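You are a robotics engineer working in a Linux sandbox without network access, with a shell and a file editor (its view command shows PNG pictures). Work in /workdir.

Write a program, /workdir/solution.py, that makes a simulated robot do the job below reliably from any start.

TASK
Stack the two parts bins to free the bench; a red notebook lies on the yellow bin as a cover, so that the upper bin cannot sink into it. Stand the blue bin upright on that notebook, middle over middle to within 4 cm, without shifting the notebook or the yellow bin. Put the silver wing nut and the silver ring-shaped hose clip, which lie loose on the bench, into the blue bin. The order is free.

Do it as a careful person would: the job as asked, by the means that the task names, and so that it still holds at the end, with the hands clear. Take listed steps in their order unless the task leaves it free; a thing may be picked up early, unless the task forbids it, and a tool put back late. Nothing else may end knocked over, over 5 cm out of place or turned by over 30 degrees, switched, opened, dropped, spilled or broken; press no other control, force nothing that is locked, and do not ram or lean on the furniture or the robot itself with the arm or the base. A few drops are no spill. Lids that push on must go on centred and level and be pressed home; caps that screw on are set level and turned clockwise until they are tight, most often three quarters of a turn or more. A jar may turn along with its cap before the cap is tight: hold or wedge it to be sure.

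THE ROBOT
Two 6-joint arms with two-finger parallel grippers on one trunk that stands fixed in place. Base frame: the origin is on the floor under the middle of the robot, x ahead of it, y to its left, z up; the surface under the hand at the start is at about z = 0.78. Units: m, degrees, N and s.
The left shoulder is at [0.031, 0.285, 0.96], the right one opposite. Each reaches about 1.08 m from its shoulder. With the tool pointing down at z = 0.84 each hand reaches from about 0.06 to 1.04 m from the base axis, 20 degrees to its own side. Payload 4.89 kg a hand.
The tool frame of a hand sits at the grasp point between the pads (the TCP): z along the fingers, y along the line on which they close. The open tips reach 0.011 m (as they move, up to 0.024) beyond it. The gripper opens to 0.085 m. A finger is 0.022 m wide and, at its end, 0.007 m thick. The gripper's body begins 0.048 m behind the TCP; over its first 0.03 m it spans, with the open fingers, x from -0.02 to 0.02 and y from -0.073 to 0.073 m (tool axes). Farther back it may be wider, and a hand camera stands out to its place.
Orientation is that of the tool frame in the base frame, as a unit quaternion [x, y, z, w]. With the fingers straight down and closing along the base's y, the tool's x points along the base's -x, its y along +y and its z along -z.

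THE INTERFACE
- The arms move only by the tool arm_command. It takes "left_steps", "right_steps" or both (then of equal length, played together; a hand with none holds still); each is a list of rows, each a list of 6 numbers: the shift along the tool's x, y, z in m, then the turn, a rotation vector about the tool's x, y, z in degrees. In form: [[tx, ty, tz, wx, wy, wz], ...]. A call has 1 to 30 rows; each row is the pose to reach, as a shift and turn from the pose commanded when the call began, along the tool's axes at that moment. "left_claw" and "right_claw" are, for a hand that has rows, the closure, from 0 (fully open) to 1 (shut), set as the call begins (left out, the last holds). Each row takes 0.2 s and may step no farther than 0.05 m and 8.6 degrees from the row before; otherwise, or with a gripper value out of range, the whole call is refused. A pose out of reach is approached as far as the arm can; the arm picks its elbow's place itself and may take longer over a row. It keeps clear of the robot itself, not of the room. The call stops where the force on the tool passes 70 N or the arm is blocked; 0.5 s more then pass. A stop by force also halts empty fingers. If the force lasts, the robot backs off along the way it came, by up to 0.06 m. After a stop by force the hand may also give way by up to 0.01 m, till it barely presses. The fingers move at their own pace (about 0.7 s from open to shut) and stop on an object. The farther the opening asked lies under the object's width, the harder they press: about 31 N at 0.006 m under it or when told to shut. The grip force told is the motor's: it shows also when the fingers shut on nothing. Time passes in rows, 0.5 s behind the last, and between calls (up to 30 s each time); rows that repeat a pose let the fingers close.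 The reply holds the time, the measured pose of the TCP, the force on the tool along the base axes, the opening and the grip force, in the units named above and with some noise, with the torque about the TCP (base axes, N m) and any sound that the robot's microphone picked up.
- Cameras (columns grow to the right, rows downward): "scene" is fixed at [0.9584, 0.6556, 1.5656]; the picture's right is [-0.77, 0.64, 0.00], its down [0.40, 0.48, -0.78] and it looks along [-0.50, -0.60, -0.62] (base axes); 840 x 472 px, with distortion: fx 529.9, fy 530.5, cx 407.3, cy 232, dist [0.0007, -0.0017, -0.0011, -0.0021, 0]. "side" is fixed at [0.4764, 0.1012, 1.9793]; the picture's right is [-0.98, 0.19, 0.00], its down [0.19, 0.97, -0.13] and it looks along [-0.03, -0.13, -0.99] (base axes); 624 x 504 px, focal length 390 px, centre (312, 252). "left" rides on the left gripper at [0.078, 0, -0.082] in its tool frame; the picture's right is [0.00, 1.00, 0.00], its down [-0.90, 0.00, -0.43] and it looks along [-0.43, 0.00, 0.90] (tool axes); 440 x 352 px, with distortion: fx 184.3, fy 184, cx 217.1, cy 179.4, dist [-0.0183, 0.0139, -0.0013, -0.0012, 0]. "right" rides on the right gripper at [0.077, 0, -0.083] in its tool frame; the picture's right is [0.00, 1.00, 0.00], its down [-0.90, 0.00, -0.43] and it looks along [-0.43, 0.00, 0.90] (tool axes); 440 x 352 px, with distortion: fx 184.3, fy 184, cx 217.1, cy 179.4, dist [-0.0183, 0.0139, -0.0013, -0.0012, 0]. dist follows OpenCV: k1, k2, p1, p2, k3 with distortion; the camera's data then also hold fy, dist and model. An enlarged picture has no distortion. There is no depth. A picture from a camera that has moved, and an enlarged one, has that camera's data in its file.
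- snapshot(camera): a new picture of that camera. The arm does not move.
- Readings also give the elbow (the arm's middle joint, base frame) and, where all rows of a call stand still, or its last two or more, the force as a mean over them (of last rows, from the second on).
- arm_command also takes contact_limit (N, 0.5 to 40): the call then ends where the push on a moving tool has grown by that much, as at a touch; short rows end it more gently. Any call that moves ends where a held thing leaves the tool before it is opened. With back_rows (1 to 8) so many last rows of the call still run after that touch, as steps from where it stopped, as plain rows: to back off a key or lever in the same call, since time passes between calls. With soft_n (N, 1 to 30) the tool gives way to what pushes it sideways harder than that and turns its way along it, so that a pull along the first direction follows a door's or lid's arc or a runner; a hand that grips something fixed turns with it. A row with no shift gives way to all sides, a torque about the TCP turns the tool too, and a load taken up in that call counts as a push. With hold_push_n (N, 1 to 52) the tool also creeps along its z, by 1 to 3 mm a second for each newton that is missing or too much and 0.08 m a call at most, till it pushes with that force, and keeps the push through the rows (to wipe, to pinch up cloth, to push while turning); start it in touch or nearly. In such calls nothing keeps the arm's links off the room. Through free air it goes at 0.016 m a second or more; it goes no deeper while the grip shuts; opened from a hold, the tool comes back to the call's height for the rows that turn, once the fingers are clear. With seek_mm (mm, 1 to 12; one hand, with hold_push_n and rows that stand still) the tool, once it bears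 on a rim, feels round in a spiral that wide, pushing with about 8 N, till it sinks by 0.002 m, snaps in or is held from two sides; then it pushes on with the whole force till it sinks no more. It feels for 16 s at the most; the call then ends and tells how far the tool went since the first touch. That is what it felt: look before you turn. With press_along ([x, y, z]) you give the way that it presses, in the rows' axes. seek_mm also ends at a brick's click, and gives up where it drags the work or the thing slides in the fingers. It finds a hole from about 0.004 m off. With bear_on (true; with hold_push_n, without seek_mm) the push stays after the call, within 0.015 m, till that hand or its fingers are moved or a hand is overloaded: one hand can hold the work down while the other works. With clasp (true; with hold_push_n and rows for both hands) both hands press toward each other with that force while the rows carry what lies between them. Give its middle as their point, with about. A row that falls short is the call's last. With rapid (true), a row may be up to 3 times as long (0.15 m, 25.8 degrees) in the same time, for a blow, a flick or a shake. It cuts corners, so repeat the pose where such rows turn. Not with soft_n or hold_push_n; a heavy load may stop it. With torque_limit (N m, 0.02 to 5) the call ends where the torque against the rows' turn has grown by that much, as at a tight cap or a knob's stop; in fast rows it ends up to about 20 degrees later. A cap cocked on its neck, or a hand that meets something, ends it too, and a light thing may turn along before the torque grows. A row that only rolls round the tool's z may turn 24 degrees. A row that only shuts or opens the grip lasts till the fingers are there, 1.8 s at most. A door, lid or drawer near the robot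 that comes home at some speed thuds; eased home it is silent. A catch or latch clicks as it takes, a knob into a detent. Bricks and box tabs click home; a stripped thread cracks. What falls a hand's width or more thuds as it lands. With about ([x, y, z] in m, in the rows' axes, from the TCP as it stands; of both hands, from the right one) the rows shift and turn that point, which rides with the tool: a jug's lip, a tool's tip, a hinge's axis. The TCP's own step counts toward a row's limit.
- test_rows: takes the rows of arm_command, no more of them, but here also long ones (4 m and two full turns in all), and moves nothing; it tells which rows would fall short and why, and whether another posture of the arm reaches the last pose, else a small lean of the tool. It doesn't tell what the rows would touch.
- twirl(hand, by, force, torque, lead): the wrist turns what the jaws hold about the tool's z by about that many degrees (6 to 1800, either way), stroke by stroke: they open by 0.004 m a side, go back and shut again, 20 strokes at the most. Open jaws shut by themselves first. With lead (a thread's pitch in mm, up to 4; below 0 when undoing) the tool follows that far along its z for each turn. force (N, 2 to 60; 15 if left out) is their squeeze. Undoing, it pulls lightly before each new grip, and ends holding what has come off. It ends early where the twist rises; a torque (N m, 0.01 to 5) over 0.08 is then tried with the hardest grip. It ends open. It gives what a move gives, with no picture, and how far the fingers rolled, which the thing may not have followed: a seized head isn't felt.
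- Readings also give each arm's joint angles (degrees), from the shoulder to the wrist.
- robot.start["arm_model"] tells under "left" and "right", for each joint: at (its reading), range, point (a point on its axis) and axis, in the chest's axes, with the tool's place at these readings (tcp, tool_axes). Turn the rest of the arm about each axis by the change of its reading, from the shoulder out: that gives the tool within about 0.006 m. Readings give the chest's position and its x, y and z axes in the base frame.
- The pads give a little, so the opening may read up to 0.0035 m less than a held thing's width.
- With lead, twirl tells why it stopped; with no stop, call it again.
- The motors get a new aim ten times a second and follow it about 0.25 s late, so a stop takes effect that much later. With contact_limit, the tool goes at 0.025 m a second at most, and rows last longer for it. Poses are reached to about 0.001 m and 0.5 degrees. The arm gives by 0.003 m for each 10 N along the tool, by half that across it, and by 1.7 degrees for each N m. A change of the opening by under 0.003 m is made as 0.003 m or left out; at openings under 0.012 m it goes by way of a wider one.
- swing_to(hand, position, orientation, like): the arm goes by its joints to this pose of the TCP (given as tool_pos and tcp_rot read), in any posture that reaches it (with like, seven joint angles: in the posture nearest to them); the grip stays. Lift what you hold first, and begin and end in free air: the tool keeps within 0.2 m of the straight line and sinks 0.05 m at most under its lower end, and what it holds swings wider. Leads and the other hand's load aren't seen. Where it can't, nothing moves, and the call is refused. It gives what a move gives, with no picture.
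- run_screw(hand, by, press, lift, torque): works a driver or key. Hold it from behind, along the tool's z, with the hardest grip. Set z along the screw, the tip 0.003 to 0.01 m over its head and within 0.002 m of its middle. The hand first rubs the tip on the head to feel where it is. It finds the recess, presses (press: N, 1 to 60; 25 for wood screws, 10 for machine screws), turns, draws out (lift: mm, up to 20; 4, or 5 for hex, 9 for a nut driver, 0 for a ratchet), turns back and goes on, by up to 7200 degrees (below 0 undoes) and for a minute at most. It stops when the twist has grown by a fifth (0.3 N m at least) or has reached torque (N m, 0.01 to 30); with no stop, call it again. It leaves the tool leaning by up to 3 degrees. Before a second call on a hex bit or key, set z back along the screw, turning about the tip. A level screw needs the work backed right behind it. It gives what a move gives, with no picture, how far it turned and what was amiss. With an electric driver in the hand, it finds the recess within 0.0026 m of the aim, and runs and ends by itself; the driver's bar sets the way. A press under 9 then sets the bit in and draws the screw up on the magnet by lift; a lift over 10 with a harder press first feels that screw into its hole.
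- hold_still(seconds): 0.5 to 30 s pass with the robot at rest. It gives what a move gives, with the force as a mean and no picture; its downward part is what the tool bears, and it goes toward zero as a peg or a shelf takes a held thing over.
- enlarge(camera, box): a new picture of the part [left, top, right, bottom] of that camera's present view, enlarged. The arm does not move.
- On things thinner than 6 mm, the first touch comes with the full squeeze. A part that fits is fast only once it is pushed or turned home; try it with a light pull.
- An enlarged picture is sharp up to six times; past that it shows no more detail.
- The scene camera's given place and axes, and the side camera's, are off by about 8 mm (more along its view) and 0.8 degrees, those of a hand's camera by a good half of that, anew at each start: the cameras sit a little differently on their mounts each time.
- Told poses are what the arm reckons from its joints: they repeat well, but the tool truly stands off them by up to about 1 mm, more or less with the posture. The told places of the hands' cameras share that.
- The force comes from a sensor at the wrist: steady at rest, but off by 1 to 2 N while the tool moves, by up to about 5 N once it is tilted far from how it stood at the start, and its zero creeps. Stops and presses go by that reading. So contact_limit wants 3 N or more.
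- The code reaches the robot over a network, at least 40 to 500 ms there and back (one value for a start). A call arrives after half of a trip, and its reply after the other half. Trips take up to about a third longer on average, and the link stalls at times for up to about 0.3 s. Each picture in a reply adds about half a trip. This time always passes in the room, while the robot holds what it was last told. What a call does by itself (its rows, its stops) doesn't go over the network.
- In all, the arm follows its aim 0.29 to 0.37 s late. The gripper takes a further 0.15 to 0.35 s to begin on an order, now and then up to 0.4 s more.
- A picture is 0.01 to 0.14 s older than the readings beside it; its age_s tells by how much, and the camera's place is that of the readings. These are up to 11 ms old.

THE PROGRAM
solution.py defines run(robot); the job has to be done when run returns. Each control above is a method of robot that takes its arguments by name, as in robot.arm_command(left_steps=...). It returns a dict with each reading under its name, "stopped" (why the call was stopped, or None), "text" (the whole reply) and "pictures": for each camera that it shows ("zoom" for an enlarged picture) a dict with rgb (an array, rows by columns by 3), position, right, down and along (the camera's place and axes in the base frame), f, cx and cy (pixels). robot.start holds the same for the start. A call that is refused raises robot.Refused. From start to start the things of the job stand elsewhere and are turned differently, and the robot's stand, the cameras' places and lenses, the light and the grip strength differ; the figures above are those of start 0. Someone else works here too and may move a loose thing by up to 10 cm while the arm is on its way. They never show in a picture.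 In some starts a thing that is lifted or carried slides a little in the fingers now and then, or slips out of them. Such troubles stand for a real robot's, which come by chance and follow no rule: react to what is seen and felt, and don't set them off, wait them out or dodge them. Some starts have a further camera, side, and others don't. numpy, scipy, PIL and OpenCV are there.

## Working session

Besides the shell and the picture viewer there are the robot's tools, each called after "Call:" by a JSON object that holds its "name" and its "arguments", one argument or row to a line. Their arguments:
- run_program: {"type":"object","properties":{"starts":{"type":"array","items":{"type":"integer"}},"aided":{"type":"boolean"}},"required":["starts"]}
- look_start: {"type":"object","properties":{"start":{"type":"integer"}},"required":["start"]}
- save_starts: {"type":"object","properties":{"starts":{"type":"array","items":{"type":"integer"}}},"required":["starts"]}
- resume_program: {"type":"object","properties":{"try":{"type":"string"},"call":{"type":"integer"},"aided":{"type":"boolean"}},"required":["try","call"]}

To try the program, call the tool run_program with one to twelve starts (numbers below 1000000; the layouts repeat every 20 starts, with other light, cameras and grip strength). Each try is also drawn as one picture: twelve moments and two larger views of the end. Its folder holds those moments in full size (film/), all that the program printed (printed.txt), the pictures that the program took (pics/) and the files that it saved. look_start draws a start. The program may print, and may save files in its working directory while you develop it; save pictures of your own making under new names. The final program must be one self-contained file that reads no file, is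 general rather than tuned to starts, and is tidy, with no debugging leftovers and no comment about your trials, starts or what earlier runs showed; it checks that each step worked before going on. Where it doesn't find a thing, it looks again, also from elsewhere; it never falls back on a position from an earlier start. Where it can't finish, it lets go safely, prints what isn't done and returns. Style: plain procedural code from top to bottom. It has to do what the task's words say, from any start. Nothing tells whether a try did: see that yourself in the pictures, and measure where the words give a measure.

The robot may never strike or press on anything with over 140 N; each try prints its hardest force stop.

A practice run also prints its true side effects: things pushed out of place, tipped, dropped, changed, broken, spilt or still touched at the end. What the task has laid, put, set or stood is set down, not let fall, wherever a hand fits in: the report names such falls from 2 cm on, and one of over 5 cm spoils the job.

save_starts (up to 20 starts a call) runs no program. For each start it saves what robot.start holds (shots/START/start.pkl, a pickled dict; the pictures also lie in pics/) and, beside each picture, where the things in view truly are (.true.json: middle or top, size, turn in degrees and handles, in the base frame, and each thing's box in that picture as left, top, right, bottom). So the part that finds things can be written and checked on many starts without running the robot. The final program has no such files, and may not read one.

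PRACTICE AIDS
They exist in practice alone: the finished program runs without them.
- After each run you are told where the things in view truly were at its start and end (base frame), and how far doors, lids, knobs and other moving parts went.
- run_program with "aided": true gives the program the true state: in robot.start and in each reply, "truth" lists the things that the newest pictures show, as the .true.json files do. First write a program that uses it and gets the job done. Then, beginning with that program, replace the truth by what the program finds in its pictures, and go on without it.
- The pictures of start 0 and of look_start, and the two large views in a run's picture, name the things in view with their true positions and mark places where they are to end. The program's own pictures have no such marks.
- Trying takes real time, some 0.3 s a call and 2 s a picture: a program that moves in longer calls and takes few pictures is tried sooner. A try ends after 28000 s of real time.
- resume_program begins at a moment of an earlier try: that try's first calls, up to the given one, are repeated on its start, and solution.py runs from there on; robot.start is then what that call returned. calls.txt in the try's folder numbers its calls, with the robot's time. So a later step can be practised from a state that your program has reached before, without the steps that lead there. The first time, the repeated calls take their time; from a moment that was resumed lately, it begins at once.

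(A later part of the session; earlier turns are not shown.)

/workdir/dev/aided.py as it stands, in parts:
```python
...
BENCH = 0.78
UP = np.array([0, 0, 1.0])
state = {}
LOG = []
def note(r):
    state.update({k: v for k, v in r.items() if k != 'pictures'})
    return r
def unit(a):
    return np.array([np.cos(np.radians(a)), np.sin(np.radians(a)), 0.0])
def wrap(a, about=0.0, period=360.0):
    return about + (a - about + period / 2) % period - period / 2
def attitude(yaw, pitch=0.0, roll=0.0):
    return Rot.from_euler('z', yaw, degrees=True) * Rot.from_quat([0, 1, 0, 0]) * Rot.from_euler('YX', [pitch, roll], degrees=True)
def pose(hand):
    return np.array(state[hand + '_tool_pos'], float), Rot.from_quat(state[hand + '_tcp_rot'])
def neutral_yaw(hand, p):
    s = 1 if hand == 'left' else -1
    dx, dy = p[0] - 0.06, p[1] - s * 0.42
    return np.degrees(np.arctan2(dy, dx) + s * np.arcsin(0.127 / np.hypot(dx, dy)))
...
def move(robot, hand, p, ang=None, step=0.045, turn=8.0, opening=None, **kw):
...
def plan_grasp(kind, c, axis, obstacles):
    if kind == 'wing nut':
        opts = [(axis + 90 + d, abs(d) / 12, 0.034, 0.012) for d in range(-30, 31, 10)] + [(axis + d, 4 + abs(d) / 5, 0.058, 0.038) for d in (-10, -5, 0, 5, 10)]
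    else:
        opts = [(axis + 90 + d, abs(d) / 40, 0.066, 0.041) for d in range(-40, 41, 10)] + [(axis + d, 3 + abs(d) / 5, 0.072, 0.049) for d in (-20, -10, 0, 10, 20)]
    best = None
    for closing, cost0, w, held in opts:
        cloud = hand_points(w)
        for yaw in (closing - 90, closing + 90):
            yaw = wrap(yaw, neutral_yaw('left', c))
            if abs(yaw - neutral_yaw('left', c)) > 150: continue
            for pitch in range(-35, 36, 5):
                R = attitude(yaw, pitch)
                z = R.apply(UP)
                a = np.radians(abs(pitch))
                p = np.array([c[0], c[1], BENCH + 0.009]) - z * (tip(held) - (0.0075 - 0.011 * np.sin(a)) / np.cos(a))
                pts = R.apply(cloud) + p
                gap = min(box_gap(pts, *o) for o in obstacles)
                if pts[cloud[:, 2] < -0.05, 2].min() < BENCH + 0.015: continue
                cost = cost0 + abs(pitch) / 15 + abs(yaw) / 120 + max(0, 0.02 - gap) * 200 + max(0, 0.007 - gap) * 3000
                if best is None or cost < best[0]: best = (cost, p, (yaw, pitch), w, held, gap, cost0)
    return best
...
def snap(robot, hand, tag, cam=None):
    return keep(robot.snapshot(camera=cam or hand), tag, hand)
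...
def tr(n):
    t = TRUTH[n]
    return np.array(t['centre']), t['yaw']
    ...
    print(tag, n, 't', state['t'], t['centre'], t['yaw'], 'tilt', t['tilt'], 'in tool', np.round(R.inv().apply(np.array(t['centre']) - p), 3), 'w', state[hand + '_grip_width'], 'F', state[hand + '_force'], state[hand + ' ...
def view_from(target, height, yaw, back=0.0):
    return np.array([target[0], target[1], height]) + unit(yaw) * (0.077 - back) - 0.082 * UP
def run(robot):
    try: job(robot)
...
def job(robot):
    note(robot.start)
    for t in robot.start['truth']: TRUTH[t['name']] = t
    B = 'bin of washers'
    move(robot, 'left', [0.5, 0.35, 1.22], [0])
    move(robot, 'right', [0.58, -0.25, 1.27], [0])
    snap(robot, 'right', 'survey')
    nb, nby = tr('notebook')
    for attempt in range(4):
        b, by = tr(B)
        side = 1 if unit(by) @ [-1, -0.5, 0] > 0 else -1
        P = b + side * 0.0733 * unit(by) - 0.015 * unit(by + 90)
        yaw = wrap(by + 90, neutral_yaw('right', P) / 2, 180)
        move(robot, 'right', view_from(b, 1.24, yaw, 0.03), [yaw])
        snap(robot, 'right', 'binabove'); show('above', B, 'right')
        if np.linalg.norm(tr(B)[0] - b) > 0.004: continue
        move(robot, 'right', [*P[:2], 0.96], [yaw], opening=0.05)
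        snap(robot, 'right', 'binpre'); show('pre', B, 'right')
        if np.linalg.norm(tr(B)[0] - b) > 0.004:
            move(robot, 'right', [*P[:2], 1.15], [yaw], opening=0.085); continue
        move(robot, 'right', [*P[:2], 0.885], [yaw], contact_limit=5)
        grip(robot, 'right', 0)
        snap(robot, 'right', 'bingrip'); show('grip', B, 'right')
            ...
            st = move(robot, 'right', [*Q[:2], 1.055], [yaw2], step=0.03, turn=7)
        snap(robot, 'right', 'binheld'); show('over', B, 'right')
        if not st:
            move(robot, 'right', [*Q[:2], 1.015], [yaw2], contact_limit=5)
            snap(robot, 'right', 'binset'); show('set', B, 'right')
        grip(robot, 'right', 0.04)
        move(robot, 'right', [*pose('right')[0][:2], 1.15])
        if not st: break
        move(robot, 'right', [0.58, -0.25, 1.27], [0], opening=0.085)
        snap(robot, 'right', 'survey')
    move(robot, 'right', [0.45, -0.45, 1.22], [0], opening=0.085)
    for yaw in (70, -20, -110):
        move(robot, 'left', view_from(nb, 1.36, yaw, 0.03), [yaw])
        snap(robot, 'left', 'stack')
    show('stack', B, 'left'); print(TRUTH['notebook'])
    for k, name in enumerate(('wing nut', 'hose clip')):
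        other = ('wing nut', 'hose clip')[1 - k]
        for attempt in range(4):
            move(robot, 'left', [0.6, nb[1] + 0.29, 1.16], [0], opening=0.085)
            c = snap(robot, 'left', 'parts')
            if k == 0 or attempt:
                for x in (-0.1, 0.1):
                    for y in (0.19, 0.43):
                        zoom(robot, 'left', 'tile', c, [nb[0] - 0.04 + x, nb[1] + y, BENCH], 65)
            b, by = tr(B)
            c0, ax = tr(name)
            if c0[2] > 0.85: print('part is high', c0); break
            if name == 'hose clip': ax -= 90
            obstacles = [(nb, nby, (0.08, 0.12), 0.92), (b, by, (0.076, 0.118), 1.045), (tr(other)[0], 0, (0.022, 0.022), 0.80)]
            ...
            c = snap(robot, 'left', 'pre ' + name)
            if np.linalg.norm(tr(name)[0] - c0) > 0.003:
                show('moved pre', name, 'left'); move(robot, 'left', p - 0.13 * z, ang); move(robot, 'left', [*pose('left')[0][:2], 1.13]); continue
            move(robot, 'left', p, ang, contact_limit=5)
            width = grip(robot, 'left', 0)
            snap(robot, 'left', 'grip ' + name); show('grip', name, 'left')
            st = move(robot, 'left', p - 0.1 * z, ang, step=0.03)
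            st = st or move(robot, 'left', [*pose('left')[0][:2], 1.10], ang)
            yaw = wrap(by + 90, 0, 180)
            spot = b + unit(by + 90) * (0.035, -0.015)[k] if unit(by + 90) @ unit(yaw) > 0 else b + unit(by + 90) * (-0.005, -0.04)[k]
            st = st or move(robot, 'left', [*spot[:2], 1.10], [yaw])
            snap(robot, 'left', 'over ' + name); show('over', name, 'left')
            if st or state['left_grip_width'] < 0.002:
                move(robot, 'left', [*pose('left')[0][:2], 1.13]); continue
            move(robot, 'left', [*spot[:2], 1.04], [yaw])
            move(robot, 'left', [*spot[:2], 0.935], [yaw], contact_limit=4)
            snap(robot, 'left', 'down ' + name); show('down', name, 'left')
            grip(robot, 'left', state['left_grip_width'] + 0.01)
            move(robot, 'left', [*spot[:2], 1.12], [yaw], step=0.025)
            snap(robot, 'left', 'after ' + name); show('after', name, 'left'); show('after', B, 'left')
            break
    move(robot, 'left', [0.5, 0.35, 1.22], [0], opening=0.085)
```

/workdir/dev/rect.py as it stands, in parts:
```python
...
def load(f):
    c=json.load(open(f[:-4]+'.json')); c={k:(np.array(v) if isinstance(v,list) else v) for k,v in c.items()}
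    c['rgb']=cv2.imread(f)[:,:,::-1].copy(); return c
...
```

```bash
cd /workdir; for d in $(ls -d runs/* | tail -3); do echo == $d; cat $d/printed.txt | cut -c1-220; done
```

```text
== runs/005_start2
above bin of washers t 7.0 [0.595, -0.472, 0.842] 59.0 tilt 0 in tool [ 0.047 -0.001  0.316] w 0.0852 F [-0.1, -0.3, 0.1] [0.04, -0.01, -0.01]
pre bin of washers t 9.4 [0.595, -0.472, 0.842] 59.0 tilt 0 in tool [0.014 0.074 0.118] w 0.0504 F [0.6, -0.4, 0.0] [0.05, 0.07, 0.0]
grip bin of washers t 15.8 [0.595, -0.472, 0.843] 59.0 tilt 0 in tool [0.016 0.073 0.042] w 0.0033 F [0.1, 0.0, 1.1] [0.44, -0.01, 0.12]
held bin of washers t 18.8 [0.594, -0.473, 1.009] 59.0 tilt 3 in tool [0.015 0.072 0.045] w 0.0027 F [0.0, 0.1, -4.7] [-0.26, 0.11, -0.01]
over bin of washers t 24.1 [0.633, -0.001, 1.015] 90.0 tilt 1 in tool [0.015 0.072 0.045] w 0.0027 F [0.3, -0.1, -4.0] [-0.28, 0.01, -0.02]
  STOP stopped in row 2 (right hand): the force on the tool changed by as much as was asked; the commanded pose now l [ 0.6463 -0.0732  1.0247]
set bin of washers t 27.1 [0.63, -0.001, 0.982] 90.0 tilt 1 in tool [0.016 0.072 0.043] w 0.0027 F [0.8, 0.2, -2.3] [0.04, -0.05, -0.03]
Traceback (most recent call last):
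  File "solution.py", line 109, in run
    try: job(robot)
         ~~~^^^^^^^
  File "solution.py", line 153, in job
    move(robot, 'left', view_from(nb, 1.36, yaw, 0.03), [yaw])
    ~~~~^^^^^^^^^^^^^^^^^^^^^^^^^^^^^^^^^^^^^^^^^^^^^^^^^^^^^^
  File "solution.py", line 40, in move
    r = note(robot.arm_command(**a, **kw))
             ~~~~~~~~~~~~~~~~~^^^^^^^^^^^
Refused: row 1 steps farther than a row can; nothing moved
== runs/005_start4
above bin of washers t 5.0 [0.697, -0.234, 0.842] -116.0 tilt 0 in tool [ 0.046 -0.     0.317] w 0.0853 F [0.0, -0.8, 0.1] [0.11, 0.0, 0.01]
pre bin of washers t 7.3 [0.697, -0.234, 0.842] -116.0 tilt 0 in tool [-0.014  0.073  0.117] w 0.0499 F [0.4, -0.5, 0.7] [0.07, 0.07, 0.0]
grip bin of washers t 13.2 [0.698, -0.233, 0.843] -116.0 tilt 0 in tool [-0.015  0.074  0.043] w 0.0032 F [0.1, 0.2, -0.5] [0.2, -0.21, 0.14]
held bin of washers t 15.8 [0.697, -0.234, 1.009] -116.0 tilt 2 in tool [-0.015  0.073  0.045] w 0.0029 F [0.6, 0.1, -4.7] [-0.26, 0.23, -0.02]
over bin of washers t 19.0 [0.631, 0.049, 1.01] -90.0 tilt 2 in tool [-0.015  0.072  0.046] w 0.0029 F [0.3, -0.6, -4.6] [-0.2, 0.06, -0.01]
  STOP stopped in row 2 (right hand): the force on the tool changed by as much as was asked; the commanded pose now l [ 0.616  -0.0243  1.0246]
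set bin of washers t 21.5 [0.631, 0.049, 0.981] -90.0 tilt 0 in tool [-0.015  0.073  0.044] w 0.0029 F [0.6, -0.2, -2.6] [0.08, 0.06, -0.01]
stack bin of washers t 38.8 [0.63, 0.049, 0.98] -90.0 tilt 0 in tool [0.046 0.    0.298] w 0.0853 F [0.4, -0.5, -0.5] [0.09, 0.07, -0.01]
{'name': 'notebook', 'centre': [0.63, 0.05, 0.911], 'size': [0.155, 0.21, 0.013], 'yaw': -90.0, 'tilt': 0, 'foot_top_z': [0.905, 0.918]}
plan wing nut [0.661 0.451 0.79 ] 137.0 ang (np.float64(-43.0), 0) w 0.034 gap 0.051 cost0 0.0
grip wing nut t 54.4 [0.661, 0.45, 0.79] 138.0 tilt 0 in tool [-0.001 -0.001  0.016] w 0.0125 F [0.0, -0.8, -0.1] [0.11, 0.0, 0.01]
  STOP stopped in row 10 (left hand): the held thing left the tool; the commanded pose is now the measured one [0.6642 0.1053 1.1012]
over wing nut t 61.0 [0.676, 0.223, 0.785] 175.0 tilt 114 in tool [-0.001  0.118  0.316] w 0.0 F [0.0, 0.3, -0.1] [-0.05, 0.0, -0.01]
plan wing nut [0.676 0.223 0.785] 175.0 ang (np.float64(-4.999999999999972), 0) w 0.034 gap 0.023 cost0 0.0
grip wing nut t 76.1 [0.676, 0.22, 0.785] 173.0 tilt 112 in tool [-0.    -0.003  0.021] w 0.0171 F [-0.5, -1.2, -0.1] [0.18, -0.09, 0.01]
over wing nut t 81.5 [0.664, 0.046, 1.079] 178.0 tilt 112 in tool [ 0.    -0.003  0.02 ] w 0.0171 F [0.3, -0.3, -0.1] [0.04, 0.04, 0.01]
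  STOP stopped in row 3 (left hand): the force on the tool changed by as much as was asked; the commanded pose now li [0.6651 0.0491 0.9467]
down wing nut t 87.5 [0.665, 0.046, 0.928] 179.0 tilt 108 in tool [ 0.    -0.003  0.019] w 0.0168 F [0.2, -1.1, 1.4] [0.16, 0.04, 0.0]
after wing nut t 91.6 [0.664, 0.045, 0.927] 179.0 tilt 114 in tool [ 0.001 -0.004  0.193] w 0.0267 F [0.6, -0.6, -0.3] [0.09, 0.09, -0.02]
after bin of washers t 91.6 [0.63, 0.049, 0.98] -90.0 tilt 0 in tool [ 0.035 -0.     0.14 ] w 0.0267 F [0.6, -0.6, -0.3] [0.09, 0.09, -0.02]
plan hose clip [0.566 0.363 0.786] -67.0 ang (np.float64(-67.0), 0) w 0.066 gap 0.169 cost0 0.0
grip hose clip t 105.9 [0.565, 0.362, 0.786] 24.0 tilt 0 in tool [-0.001 -0.001  0.017] w 0.042 F [0.5, -0.8, 0.0] [0.11, 0.06, 0.0]
over hose clip t 112.5 [0.613, 0.049, 1.083] 91.0 tilt 0 in tool [-0.     0.     0.018] w 0.042 F [0.2, -1.0, 0.0] [0.13, 0.03, 0.0]
  STOP stopped in row 3 (left hand): the force on the tool changed by as much as was asked; the commanded pose now li [0.6158 0.0493 0.9454]
down hose clip t 118.5 [0.615, 0.049, 0.928] 91.0 tilt 0 in tool [ 0.001 -0.     0.017] w 0.042 F [-0.5, 0.2, 1.1] [-0.03, -0.04, 0.0]
after hose clip t 122.6 [0.615, 0.049, 0.928] 91.0 tilt 0 in tool [-0.001  0.001  0.192] w 0.0519 F [0.0, -0.6, -0.2] [0.09, 0.0, -0.01]
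after bin of washers t 122.6 [0.63, 0.049, 0.98] -90.0 tilt 0 in tool [-0.016  0.001  0.14 ] w 0.0519 F [0.0, -0.6, -0.2] [0.09, 0.0, -0.01]
== runs/005_start7
above bin of washers t 7.6 [0.643, -0.515, 0.842] -57.0 tilt 0 in tool [ 0.047 -0.003  0.315] w 0.0851 F [-0.3, 0.4, -0.4] [-0.05, -0.04, 0.01]
pre bin of washers t 10.2 [0.643, -0.515, 0.842] -57.0 tilt 0 in tool [-0.015 -0.071  0.118] w 0.0506 F [-0.2, 0.0, -0.4] [0.01, -0.04, 0.04]
grip bin of washers t 16.6 [0.643, -0.515, 0.843] -57.0 tilt 0 in tool [-0.015 -0.072  0.043] w 0.0029 F [-0.9, 0.0, -0.1] [-0.05, -0.54, 0.03]
held bin of washers t 19.6 [0.643, -0.515, 1.009] -57.0 tilt 3 in tool [-0.015 -0.072  0.045] w 0.0029 F [0.4, 0.4, -4.8] [0.16, 0.23, -0.01]
over bin of washers t 25.3 [0.683, -0.05, 1.008] -90.0 tilt 2 in tool [-0.016 -0.073  0.045] w 0.0029 F [-0.7, -0.2, -4.2] [0.32, -0.06, 0.0]
  STOP stopped in row 2 (right hand): the force on the tool changed by as much as was asked; the commanded pose now l [0.6647 0.0214 1.0235]
set bin of washers t 28.1 [0.681, -0.052, 0.981] -90.0 tilt 0 in tool [-0.016 -0.073  0.044] w 0.0029 F [-0.2, -0.8, -2.8] [0.11, -0.04, 0.01]
Traceback (most recent call last):
  File "solution.py", line 109, in run
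    try: job(robot)
         ~~~^^^^^^^
  File "solution.py", line 153, in job
    move(robot, 'left', view_from(nb, 1.36, yaw, 0.03), [yaw])
    ~~~~^^^^^^^^^^^^^^^^^^^^^^^^^^^^^^^^^^^^^^^^^^^^^^^^^^^^^^
  File "solution.py", line 40, in move
    r = note(robot.arm_command(**a, **kw))
             ~~~~~~~~~~~~~~~~~^^^^^^^^^^^
Refused: row 1 steps farther than a row can; nothing moved
```

```bash
cd /workdir; tail -8 runs/005_start7/calls.txt; python3 - <<'E'
import pickle,numpy as np
from scipy.spatial.transform import Rotation as Rot
for s in (7,2,4):
  L=pickle.load(open(f'runs/005_start{s}/log.pkl','rb'))
  for l in L:
    if l['tag']=='stack': print(s,l['pos'],(Rot.from_quat(l['rot'])*Rot.from_quat([0,1,0,0])).as_euler('ZYX',degrees=True).round(1))
E
ls runs/005_start7 runs/005_start7/film
```

```text
17 30.3 s arm_command
18 32.0 s arm_command
19 35.9 s arm_command
20 38.9 s arm_command
21 39.1 s snapshot
22 40.5 s arm_command
23 40.7 s snapshot
24 42.6 s arm_command
7 [0.6695, 0.042, 1.2692] [60.8  0.  -0.3]
7 [0.6702, 0.0401, 1.2684] [58.   0.1 -0.4]
2 [0.6461, 0.044, 1.2779] [69.9 -0.3 -0.1]
2 [0.6531, 0.0286, 1.2767] [45.9 -0.  -0.3]
4 [0.6457, 0.0947, 1.2775] [70.  -0.2  0. ]
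4 [0.6661, 0.0481, 1.277] [ 0.6 -0.2 -0.3]
4 [0.6141, 0.0057, 1.2778] [-110.    0.    0.]
runs/005_start7:
calls.txt
film
film.png
log.pkl
pics
printed.txt
solution.py

runs/005_start7/film:
00_0s.png
01_5s.png
02_5s.png
03_10s.png
04_17s.png
05_17s.png
06_25s.png
07_25s.png
08_32s.png
09_39s.png
10_39s.png
11_43s.png
```

View /workdir/runs/005_start7/film.png

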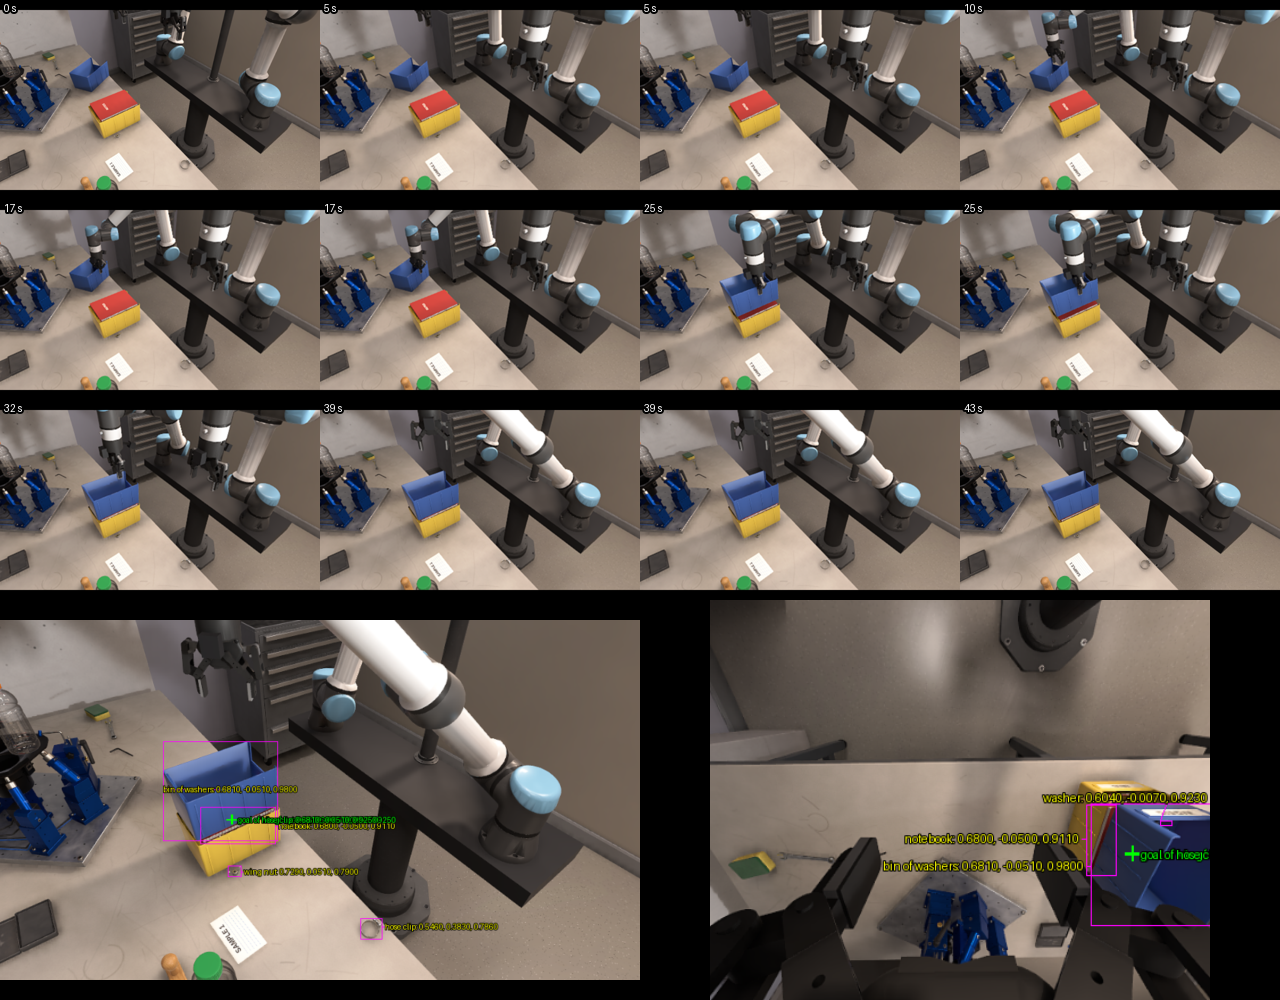

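```bash
cd /workdir; python3 - <<'E'
import pickle,numpy as np,cv2
from scipy.spatial.transform import Rotation as Rot
def proj(c,P):
    d=np.asarray(P,float)-c['position']; z=d@c['along']; x=d@c['right']/z; y=d@c['down']/z
    if 'dist' in c:
        k1,k2,p1,p2,k3=c['dist']; r=x*x+y*y; g=1+k1*r+k2*r*r
        x,y=x*g+2*p1*x*y+p2*(r+2*x*x), y*g+p1*(r+2*y*y)+2*p2*x*y
    return np.stack([c['cx']+c['f']*x,c['cy']+c.get('fy',c['f'])*y],-1)
out=[]
for s,tag in ((4,'near hose clip'),(7,'binabove'),(2,'binabove')):
  L=pickle.load(open(f'runs/005_start{s}/log.pkl','rb'))
  l=[l for l in L if l['tag']==tag][0]; c=l['cam']; R=Rot.from_quat(l['rot']); k=4
  im=cv2.resize(c['rgb'],None,fx=k,fy=k,interpolation=cv2.INTER_CUBIC); im=(255*(im/255.)**0.6).astype(np.uint8)
  for sg in(1,-1):
    P=np.array([[x,sg*y,z] for x in(-.011,.011) for y in(.0425,.0495) for z in(.011,-.0265)])
    uv=(proj(c,R.apply(P)+l['pos'])+.5)*k
    for i in range(8):
      for j in range(i):
        if bin(i^j).count('1')==1: cv2.line(im,tuple(uv[i].astype(int)),tuple(uv[j].astype(int)),(0,255,0),1)
  out.append(im[185*k:300*k,50*k:390*k])
cv2.imwrite('dev/m.png',np.vstack(out)[:,:,::-1])
E
```

```text
(no output)
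```

View /workdir/dev/m.png

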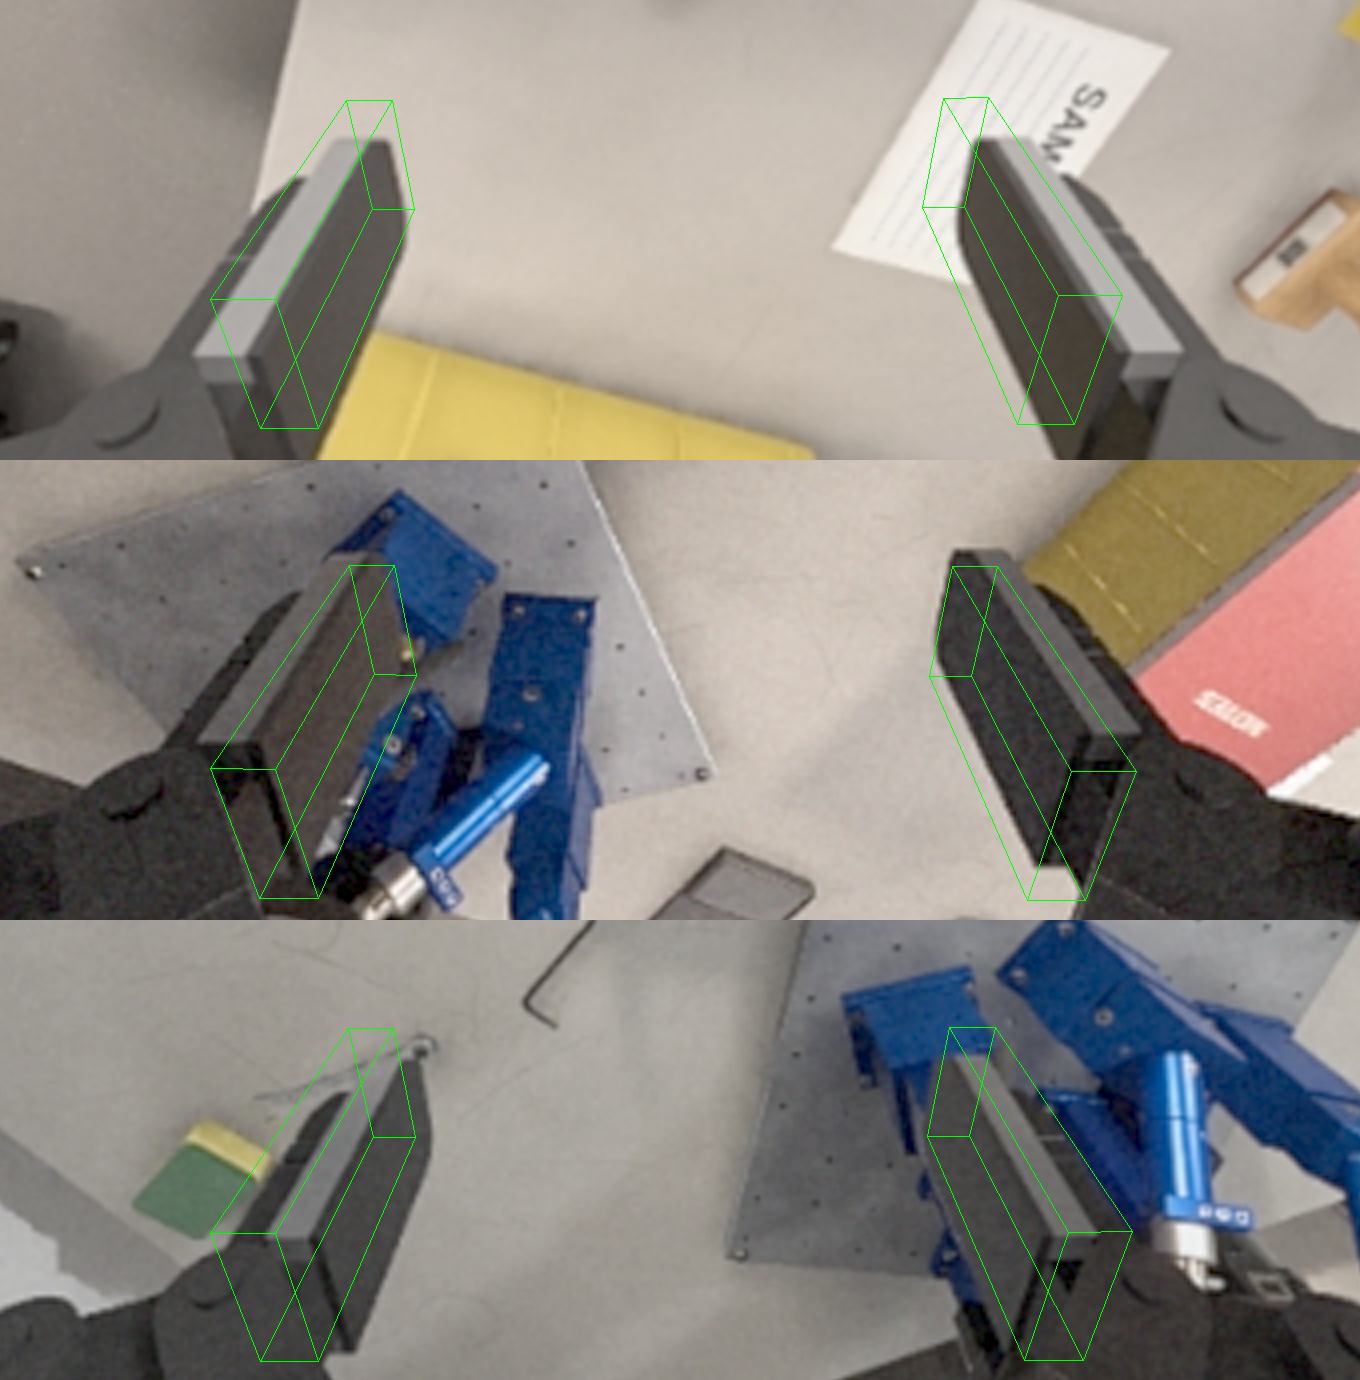

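```bash
cd /workdir; python3 - <<'E'
s=open('dev/aided.py').read()
s=s.replace("LOG = []\n","LOG = []\nTXT = open('log.txt', 'w')\nimport builtins\ndef print(*a):\n    builtins.print(*a, file=TXT, flush=True)\n")
s=s.replace('''def view_from(target, height, yaw, back=0.0):
    return np.array([target[0], target[1], height]) + unit(yaw) * (0.077 - back) - 0.082 * UP
''','''def stretch(hand, p, R):
    s = 1 if hand == 'left' else -1
    z = R.apply(UP)
    wrist = np.array(p) - 0.242 * z
    n = unit(neutral_yaw(hand, wrist) + 90)
    a = np.cross(z, n); a /= np.linalg.norm(a)
    d = wrist - 0.1 * a - [0.06, s * 0.42, 0.96]
    return np.linalg.norm(d - (d @ n) * n)
def view(robot, hand, target, dist, yaw, pitch=0, tag=''):
    for pt in range(pitch, -50, -5):
        R = attitude(yaw, pt)
        p = np.array(target) - R.apply(dist * np.array([-0.06, 0, 1]) + [0.077, 0, -0.082])
        if stretch(hand, p, R) < 0.795: break
    move(robot, hand, p, [yaw, pt], opening=0.085)
    print('view', tag, np.round(p, 3), yaw, pt, 'err', np.round(np.linalg.norm(pose(hand)[0] - p), 4), 'stretch %.3f' % stretch(hand, p, R), state[hand + '_joint angles'])
    return snap(robot, hand, tag)
''')
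s=s.replace('''    move(robot, 'right', [0.58, -0.25, 1.27], [0])
    snap(robot, 'right', 'survey')
    nb''','''    snap(robot, 'left', 'home')
    view(robot, 'right', [0.6, -0.25, 0.9], 0.5, 0, -15, 'survey')
    view(robot, 'right', tr('notebook')[0], 0.36, 30, -20, 'notebook')
    nb''')
s=s.replace('''        move(robot, 'right', view_from(b, 1.24, yaw, 0.03), [yaw])
        snap(robot, 'right', 'binabove'); show''','''        view(robot, 'right', [*b[:2], 0.905], 0.35, yaw, 0, 'binabove'); show''')
s=s.replace('''        move(robot, 'right', [0.58, -0.25, 1.27], [0], opening=0.085)
        snap(robot, 'right', 'survey')
''','''        view(robot, 'right', [0.6, -0.25, 0.9], 0.5, 0, -15, 'survey')
''')
s=s.replace('''    for yaw in (70, -20, -110):
        move(robot, 'left', view_from(nb, 1.36, yaw, 0.03), [yaw])
        snap(robot, 'left', 'stack')
''','''    view(robot, 'left', [*nb[:2], 1.0], 0.36, -35, -25, 'stack')
    view(robot, 'left', [*nb[:2], 1.043], 0.26, 0, -10, 'stack')
''')
s=s.replace('''            move(robot, 'left', [0.6, nb[1] + 0.29, 1.16], [0], opening=0.085)
            c = snap(robot, 'left', 'parts')
''','''            c = view(robot, 'left', [nb[0] - 0.04, nb[1] + 0.3, BENCH], 0.46, 0, 0, 'parts')
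''')
s=s.replace('''            yaw = wrap(by + 90, 0, 180)
            spot = b + unit(by + 90) * (0.035, -0.015)[k] if unit(by + 90) @ unit(yaw) > 0 else b + unit(by + 90) * (-0.005, -0.04)[k]
''','''            yaw = by + 90
            spot = b + unit(by + 90) * (0.035, -0.015)[k]
''')
s=s.replace("move(robot, 'left', [*spot[:2], 1.04], [yaw])","move(robot, 'left', [*spot[:2], 1.015], [yaw])")
s=s.replace("            snap(robot, 'left', 'after ' + name); show","            view(robot, 'left', [*b[:2], 0.96], 0.3, 0, -5, 'after ' + name); show")
s=s.replace("if pts[cloud[:, 2] < -0.05, 2].min() < BENCH + 0.015: continue","if pts[cloud[:, 2] < -0.05, 2].min() < BENCH + 0.015 or stretch('left', p - 0.13 * z, R) > 0.8: continue")
open('dev/aided.py','w').write(s)
E
cp dev/aided.py solution.py; cat > dev/logs.sh <<'E'
#!/bin/bash
# usage: logs.sh RUNPREFIX PATTERN
for d in /workdir/runs/$1*; do echo "== $(basename $d)"; grep -E "$2" $d/log.txt | sed -e 's/np.float64//g' -e 's/bin of washers/bin/' | cut -c1-${3:-170}; done
E
chmod +x dev/logs.sh
```

```text
(no output)
```

Call:
{"name": "run_program", "arguments": {
  "starts": [7,2,3,1,12,17],
  "aided": true
}}

```text
start 7: the program ran to its end; ended at 124 s after 75 calls; force stops 0; side effects: none; picture: runs/006_start7/film.png
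truly, at the start (base frame, m): bin of washers middle [0.643, -0.515, 0.842], turned -57.0 degrees; notebook middle [0.68, -0.05, 0.911], turned -90.0 degrees; wing nut middle [0.729, 0.051, 0.79], turned -2.0 degrees; hose clip middle [0.546, 0.383, 0.786], turned -93.0 degrees
truly, at the end (base frame, m): bin of washers middle [0.681, -0.051, 0.98], turned -91.0 degrees; notebook middle [0.68, -0.05, 0.911], turned -90.0 degrees; wing nut middle [0.71, -0.052, 0.931], turned 89.0 degrees; hose clip middle [0.666, -0.051, 0.928], turned -91.0 degrees
truly, parts that move: clamp lever turns from 0 (shut) to 75 (open) degrees: 0 at the start, 0 to 0 on the way, 0 at the end; front hold-down finger turns from 0 (shut) to 80 (open) degrees: 0 at the start, 0 to 0 on the way, 0 at the end; black star knob turns from 0 (shut) to 270 (open) degrees: 0 at the start, 0 to 0 on the way, 0 at the end; front probe tip slides from 0 (shut) to 4 (open) mm: 3.2 at the start, 3.2 to 3.2 on the way, 3.2 at the end; brass thumb screw turns from 0 (shut) to 360 (open) degrees: 0 at the start, 0 to 0 on the way, 0 at the end

start 2: the program ran to its end; ended at 167 s after 98 calls; force stops 0; side effects: none; picture: runs/006_start2/film.png
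truly, at the start (base frame, m): bin of washers middle [0.595, -0.472, 0.842], turned 59.0 degrees; notebook middle [0.63, 0.0, 0.911], turned -90.0 degrees; wing nut middle [0.614, 0.11, 0.79], turned 15.0 degrees; hose clip middle [0.534, 0.15, 0.786], turned -57.0 degrees; bolt middle [0.551, 0.039, 0.793], turned -90.0 degrees; bolt middle [0.573, 0.039, 0.793], turned -90.0 degrees; bin of fixture bolts middle [0.63, 0.0, 0.842], turned -90.0 degrees; bolt middle [0.551, -0.021, 0.793], turned -90.0 degrees
truly, at the end (base frame, m): bin of washers middle [0.631, 0.0, 0.98], turned 90.0 degrees; notebook middle [0.63, 0.0, 0.911], turned -90.0 degrees; wing nut middle [0.596, 0.0, 0.931], turned 0.0 degrees; hose clip middle [0.644, -0.002, 0.928], turned 72.0 degrees
truly, parts that move: clamp lever turns from 0 (shut) to 75 (open) degrees: 0 at the start, 0 to 0 on the way, 0 at the end; front hold-down finger turns from 0 (shut) to 80 (open) degrees: 0 at the start, 0 to 0 on the way, 0 at the end; brass thumb screw turns from 0 (shut) to 360 (open) degrees: 0 at the start, 0 to 0 on the way, 0 at the end; black star knob turns from 0 (shut) to 270 (open) degrees: 0 at the start, 0 to 0 on the way, 0 at the end; front probe tip slides from 0 (shut) to 4 (open) mm: 3.2 at the start, 3.2 to 3.2 on the way, 3.2 at the end

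start 3: the program ran to its end; ended at 142 s after 91 calls; force stops 0; side effects: none; picture: runs/006_start3/film.png
truly, at the start (base frame, m): bin of washers middle [0.658, -0.415, 0.842], turned -42.0 degrees; notebook middle [0.63, 0.0, 0.911], turned -90.0 degrees; wing nut middle [0.557, 0.114, 0.79], turned 36.0 degrees; hose clip middle [0.658, 0.361, 0.786], turned 57.0 degrees; bin of fixture bolts middle [0.63, 0.0, 0.842], turned -90.0 degrees; bolt middle [0.529, 0.039, 0.793], turned 90.0 degrees; bolt middle [0.529, -0.021, 0.793], turned 90.0 degrees; washer middle [0.574, -0.443, 0.785], turned -92.0 degrees; washer middle [0.598, -0.439, 0.785], turned 11.0 degrees; washer middle [0.569, -0.467, 0.785], turned 148.0 degrees; clamp lever middle [0.874, -0.445, 0.954], turned to 0.0 degrees (shut 0.0, open 75.0); washer middle [0.593, -0.463, 0.785], turned 115.0 degrees; washer middle [0.617, -0.455, 0.785], turned -105.0 degrees; washer middle [0.591, -0.487, 0.785], turned 21.0 degrees; washer middle [0.615, -0.479, 0.785], turned 108.0 degrees
truly, at the end (base frame, m): bin of washers middle [0.629, 0.0, 0.98], turned -90.0 degrees; notebook middle [0.63, 0.0, 0.911], turned -90.0 degrees; wing nut middle [0.667, 0.0, 0.931], turned 0.0 degrees; hose clip middle [0.614, 0.0, 0.928], turned 90.0 degrees; washer middle [0.531, 0.056, 0.923], turned -103.0 degrees; washer middle [0.553, 0.044, 0.923], turned -141.0 degrees; washer middle [0.531, 0.031, 0.923], turned 100.0 degrees; washer middle [0.572, 0.028, 0.923], turned -37.0 degrees; washer middle [0.551, 0.016, 0.923], turned 66.0 degrees
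truly, parts that move: clamp lever turns from 0 (shut) to 75 (open) degrees: 0 at the start, 0 to 0 on the way, 0 at the end; front hold-down finger turns from 0 (shut) to 80 (open) degrees: 0 at the start, 0 to 0 on the way, 0 at the end; black star knob turns from 0 (shut) to 270 (open) degrees: 0 at the start, 0 to 0 on the way, 0 at the end; front probe tip slides from 0 (shut) to 4 (open) mm: 3.2 at the start, 3.2 to 3.2 on the way, 3.2 at the end; left probe tip slides from 0 (shut) to 4 (open) mm: 3 at the start, 3 to 3 on the way, 3 at the end; brass thumb screw turns from 0 (shut) to 360 (open) degrees: 0 at the start, 0 to 0 on the way, 0 at the end

start 1: the program ran to its end; ended at 127 s after 93 calls; force stops 0; side effects: none; picture: runs/006_start1/film.png
truly, at the start (base frame, m): bin of washers middle [0.646, -0.259, 0.842], turned -11.0 degrees; notebook middle [0.63, 0.05, 0.911], turned -90.0 degrees; wing nut middle [0.588, 0.175, 0.79], turned 85.0 degrees; hose clip middle [0.61, 0.308, 0.786], turned 121.0 degrees
truly, at the end (base frame, m): bin of washers middle [0.63, 0.049, 0.98], turned -90.0 degrees; notebook middle [0.63, 0.05, 0.911], turned -90.0 degrees; wing nut middle [0.661, 0.049, 0.931], turned -179.0 degrees; hose clip middle [0.615, 0.049, 0.928], turned 86.0 degrees; washer middle [0.531, 0.104, 0.923], turned -103.0 degrees; washer middle [0.553, 0.093, 0.923], turned -140.0 degrees; washer middle [0.531, 0.079, 0.923], turned 100.0 degrees; washer middle [0.572, 0.078, 0.923], turned -37.0 degrees; washer middle [0.551, 0.065, 0.923], turned 67.0 degrees; washer middle [0.532, 0.049, 0.923], turned -27.0 degrees; washer middle [0.572, 0.053, 0.923], turned -153.0 degrees; washer middle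 [0.553, 0.038, 0.923], turned 60.0 degrees; washer middle [0.533, 0.024, 0.923], turned 142.0 degrees
truly, parts that move: clamp lever turns from 0 (shut) to 75 (open) degrees: 0 at the start, 0 to 0 on the way, 0 at the end; black star knob turns from 0 (shut) to 270 (open) degrees: 0 at the start, 0 to 0 on the way, 0 at the end; front probe tip slides from 0 (shut) to 4 (open) mm: 3.2 at the start, 3.2 to 3.2 on the way, 3.2 at the end; front hold-down finger turns from 0 (shut) to 80 (open) degrees: 0 at the start, 0 to 0 on the way, 0 at the end; brass thumb screw turns from 0 (shut) to 360 (open) degrees: 0 at the start, 0 to 0 on the way, 0 at the end

start 12: the program ran to its end; ended at 137 s after 75 calls; force stops 0; side effects: none; picture: runs/006_start12/film.png
truly, at the start (base frame, m): bin of washers middle [0.646, -0.213, 0.842], turned -76.0 degrees; notebook middle [0.58, 0.0, 0.911], turned -90.0 degrees; wing nut middle [0.518, 0.154, 0.79], turned -158.0 degrees; hose clip middle [0.627, 0.197, 0.786], turned -133.0 degrees; bin of fixture bolts middle [0.58, 0.0, 0.842], turned -90.0 degrees; bolt middle [0.501, 0.039, 0.793], turned -90.0 degrees; bolt middle [0.479, 0.039, 0.793], turned 90.0 degrees; bolt middle [0.501, -0.021, 0.793], turned -90.0 degrees; bolt middle [0.479, -0.021, 0.793], turned 90.0 degrees; washer middle [0.537, -0.183, 0.785], turned -89.0 degrees; bolt middle [0.652, -0.021, 0.793], turned -90.0 degrees; washer middle [0.543, -0.207, 0.785], turned 114.0 degrees; washer middle [0.561, -0.19, 0.785], turned -126.0 degrees; washer middle [0.55, -0.236, 0.785], turned -13.0 degrees; washer middle [0.566, -0.216, 0.785], turned 81.0 degrees; washer middle [0.583, -0.199, 0.785], turned -23.0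 degrees
truly, at the end (base frame, m): bin of washers middle [0.581, 0.0, 0.98], turned -90.0 degrees; notebook middle [0.58, 0.0, 0.911], turned -90.0 degrees; wing nut middle [0.62, 0.001, 0.931], turned -180.0 degrees; hose clip middle [0.566, -0.001, 0.928], turned -82.0 degrees; washer middle [0.483, 0.056, 0.923], turned -103.0 degrees; washer middle [0.504, 0.044, 0.923], turned -141.0 degrees; bottle cap middle [0.85, 0.485, 1.0], turned -60.0 degrees; washer middle [0.483, 0.032, 0.923], turned 100.0 degrees; washer middle [0.524, 0.029, 0.923], turned -37.0 degrees; washer middle [0.502, 0.017, 0.923], turned 66.0 degrees
truly, parts that move: front probe tip slides from 0 (shut) to 4 (open) mm: 3.2 at the start, 3.2 to 3.2 on the way, 3.2 at the end; clamp lever turns from 0 (shut) to 75 (open) degrees: 0 at the start, 0 to 0 on the way, 0 at the end; black star knob turns from 0 (shut) to 270 (open) degrees: 0 at the start, 0 to 0 on the way, 0 at the end; front hold-down finger turns from 0 (shut) to 80 (open) degrees: 0 at the start, 0 to 0 on the way, 0 at the end; left probe tip slides from 0 (shut) to 4 (open) mm: 3 at the start, 3 to 3 on the way, 3 at the end; brass thumb screw turns from 0 (shut) to 360 (open) degrees: 0 at the start, 0 to 0 on the way, 0 at the end

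start 17: the program ran to its end; ended at 122 s after 78 calls; force stops 0; side effects: none; picture: runs/006_start17/film.png
truly, at the start (base frame, m): bin of washers middle [0.607, -0.325, 0.842], turned 68.0 degrees; notebook middle [0.58, 0.05, 0.911], turned -90.0 degrees; wing nut middle [0.425, 0.364, 0.79], turned 59.0 degrees; hose clip middle [0.557, 0.326, 0.786], turned 7.0 degrees; clamp lever middle [0.824, -0.395, 0.954], turned to 0.0 degrees (shut 0.0, open 75.0); washer middle [0.658, -0.351, 0.785], turned 5.0 degrees; washer middle [0.687, -0.297, 0.785], turned -167.0 degrees; washer middle [0.649, -0.373, 0.785], turned 121.0 degrees; washer middle [0.692, -0.321, 0.785], turned 38.0 degrees; washer middle [0.682, -0.344, 0.785], turned -143.0 degrees; washer middle [0.674, -0.37, 0.785], turned -136.0 degrees; washer middle [0.662, -0.394, 0.785], turned 18.0 degrees; black star knob middle [0.869, -0.377, 0.96], turned to 0.0 degrees (shut 0.0, open 270.0); washer middle [0.707, -0.341, 0.785], turned -61.0 degrees; washer middle [0.716, -0.317, 0.785], turned 174.0 degrees; washer middle [0.697, -0.363, 0.785], turned 131.0 degrees
truly, at the end (base frame, m): bin of washers middle [0.582, 0.05, 0.98], turned 90.0 degrees; notebook middle [0.58, 0.05, 0.911], turned -90.0 degrees; wing nut middle [0.541, 0.049, 0.931], turned 178.0 degrees; hose clip middle [0.596, 0.05, 0.928], turned -85.0 degrees; washer middle [0.645, 0.107, 0.923], turned -145.0 degrees; washer middle [0.659, 0.086, 0.923], turned 59.0 degrees; washer middle [0.68, 0.099, 0.923], turned -165.0 degrees; bottle cap middle [0.85, 0.502, 1.0], turned -60.0 degrees; washer middle [0.659, 0.061, 0.923], turned -121.0 degrees; washer middle [0.68, 0.073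, 0.923], turned -39.0 degrees; washer middle [0.639, 0.046, 0.923], turned 26.0 degrees
truly, parts that move: clamp lever turns from 0 (shut) to 75 (open) degrees: 0 at the start, 0 to 0 on the way, 0 at the end; black star knob turns from 0 (shut) to 270 (open) degrees: 0 at the start, 0 to 0 on the way, 0 at the end; front hold-down finger turns from 0 (shut) to 80 (open) degrees: 0 at the start, 0 to 0 on the way, 0 at the end; front probe tip slides from 0 (shut) to 4 (open) mm: 3.2 at the start, 3.2 to 3.2 on the way, 3.2 at the end
```

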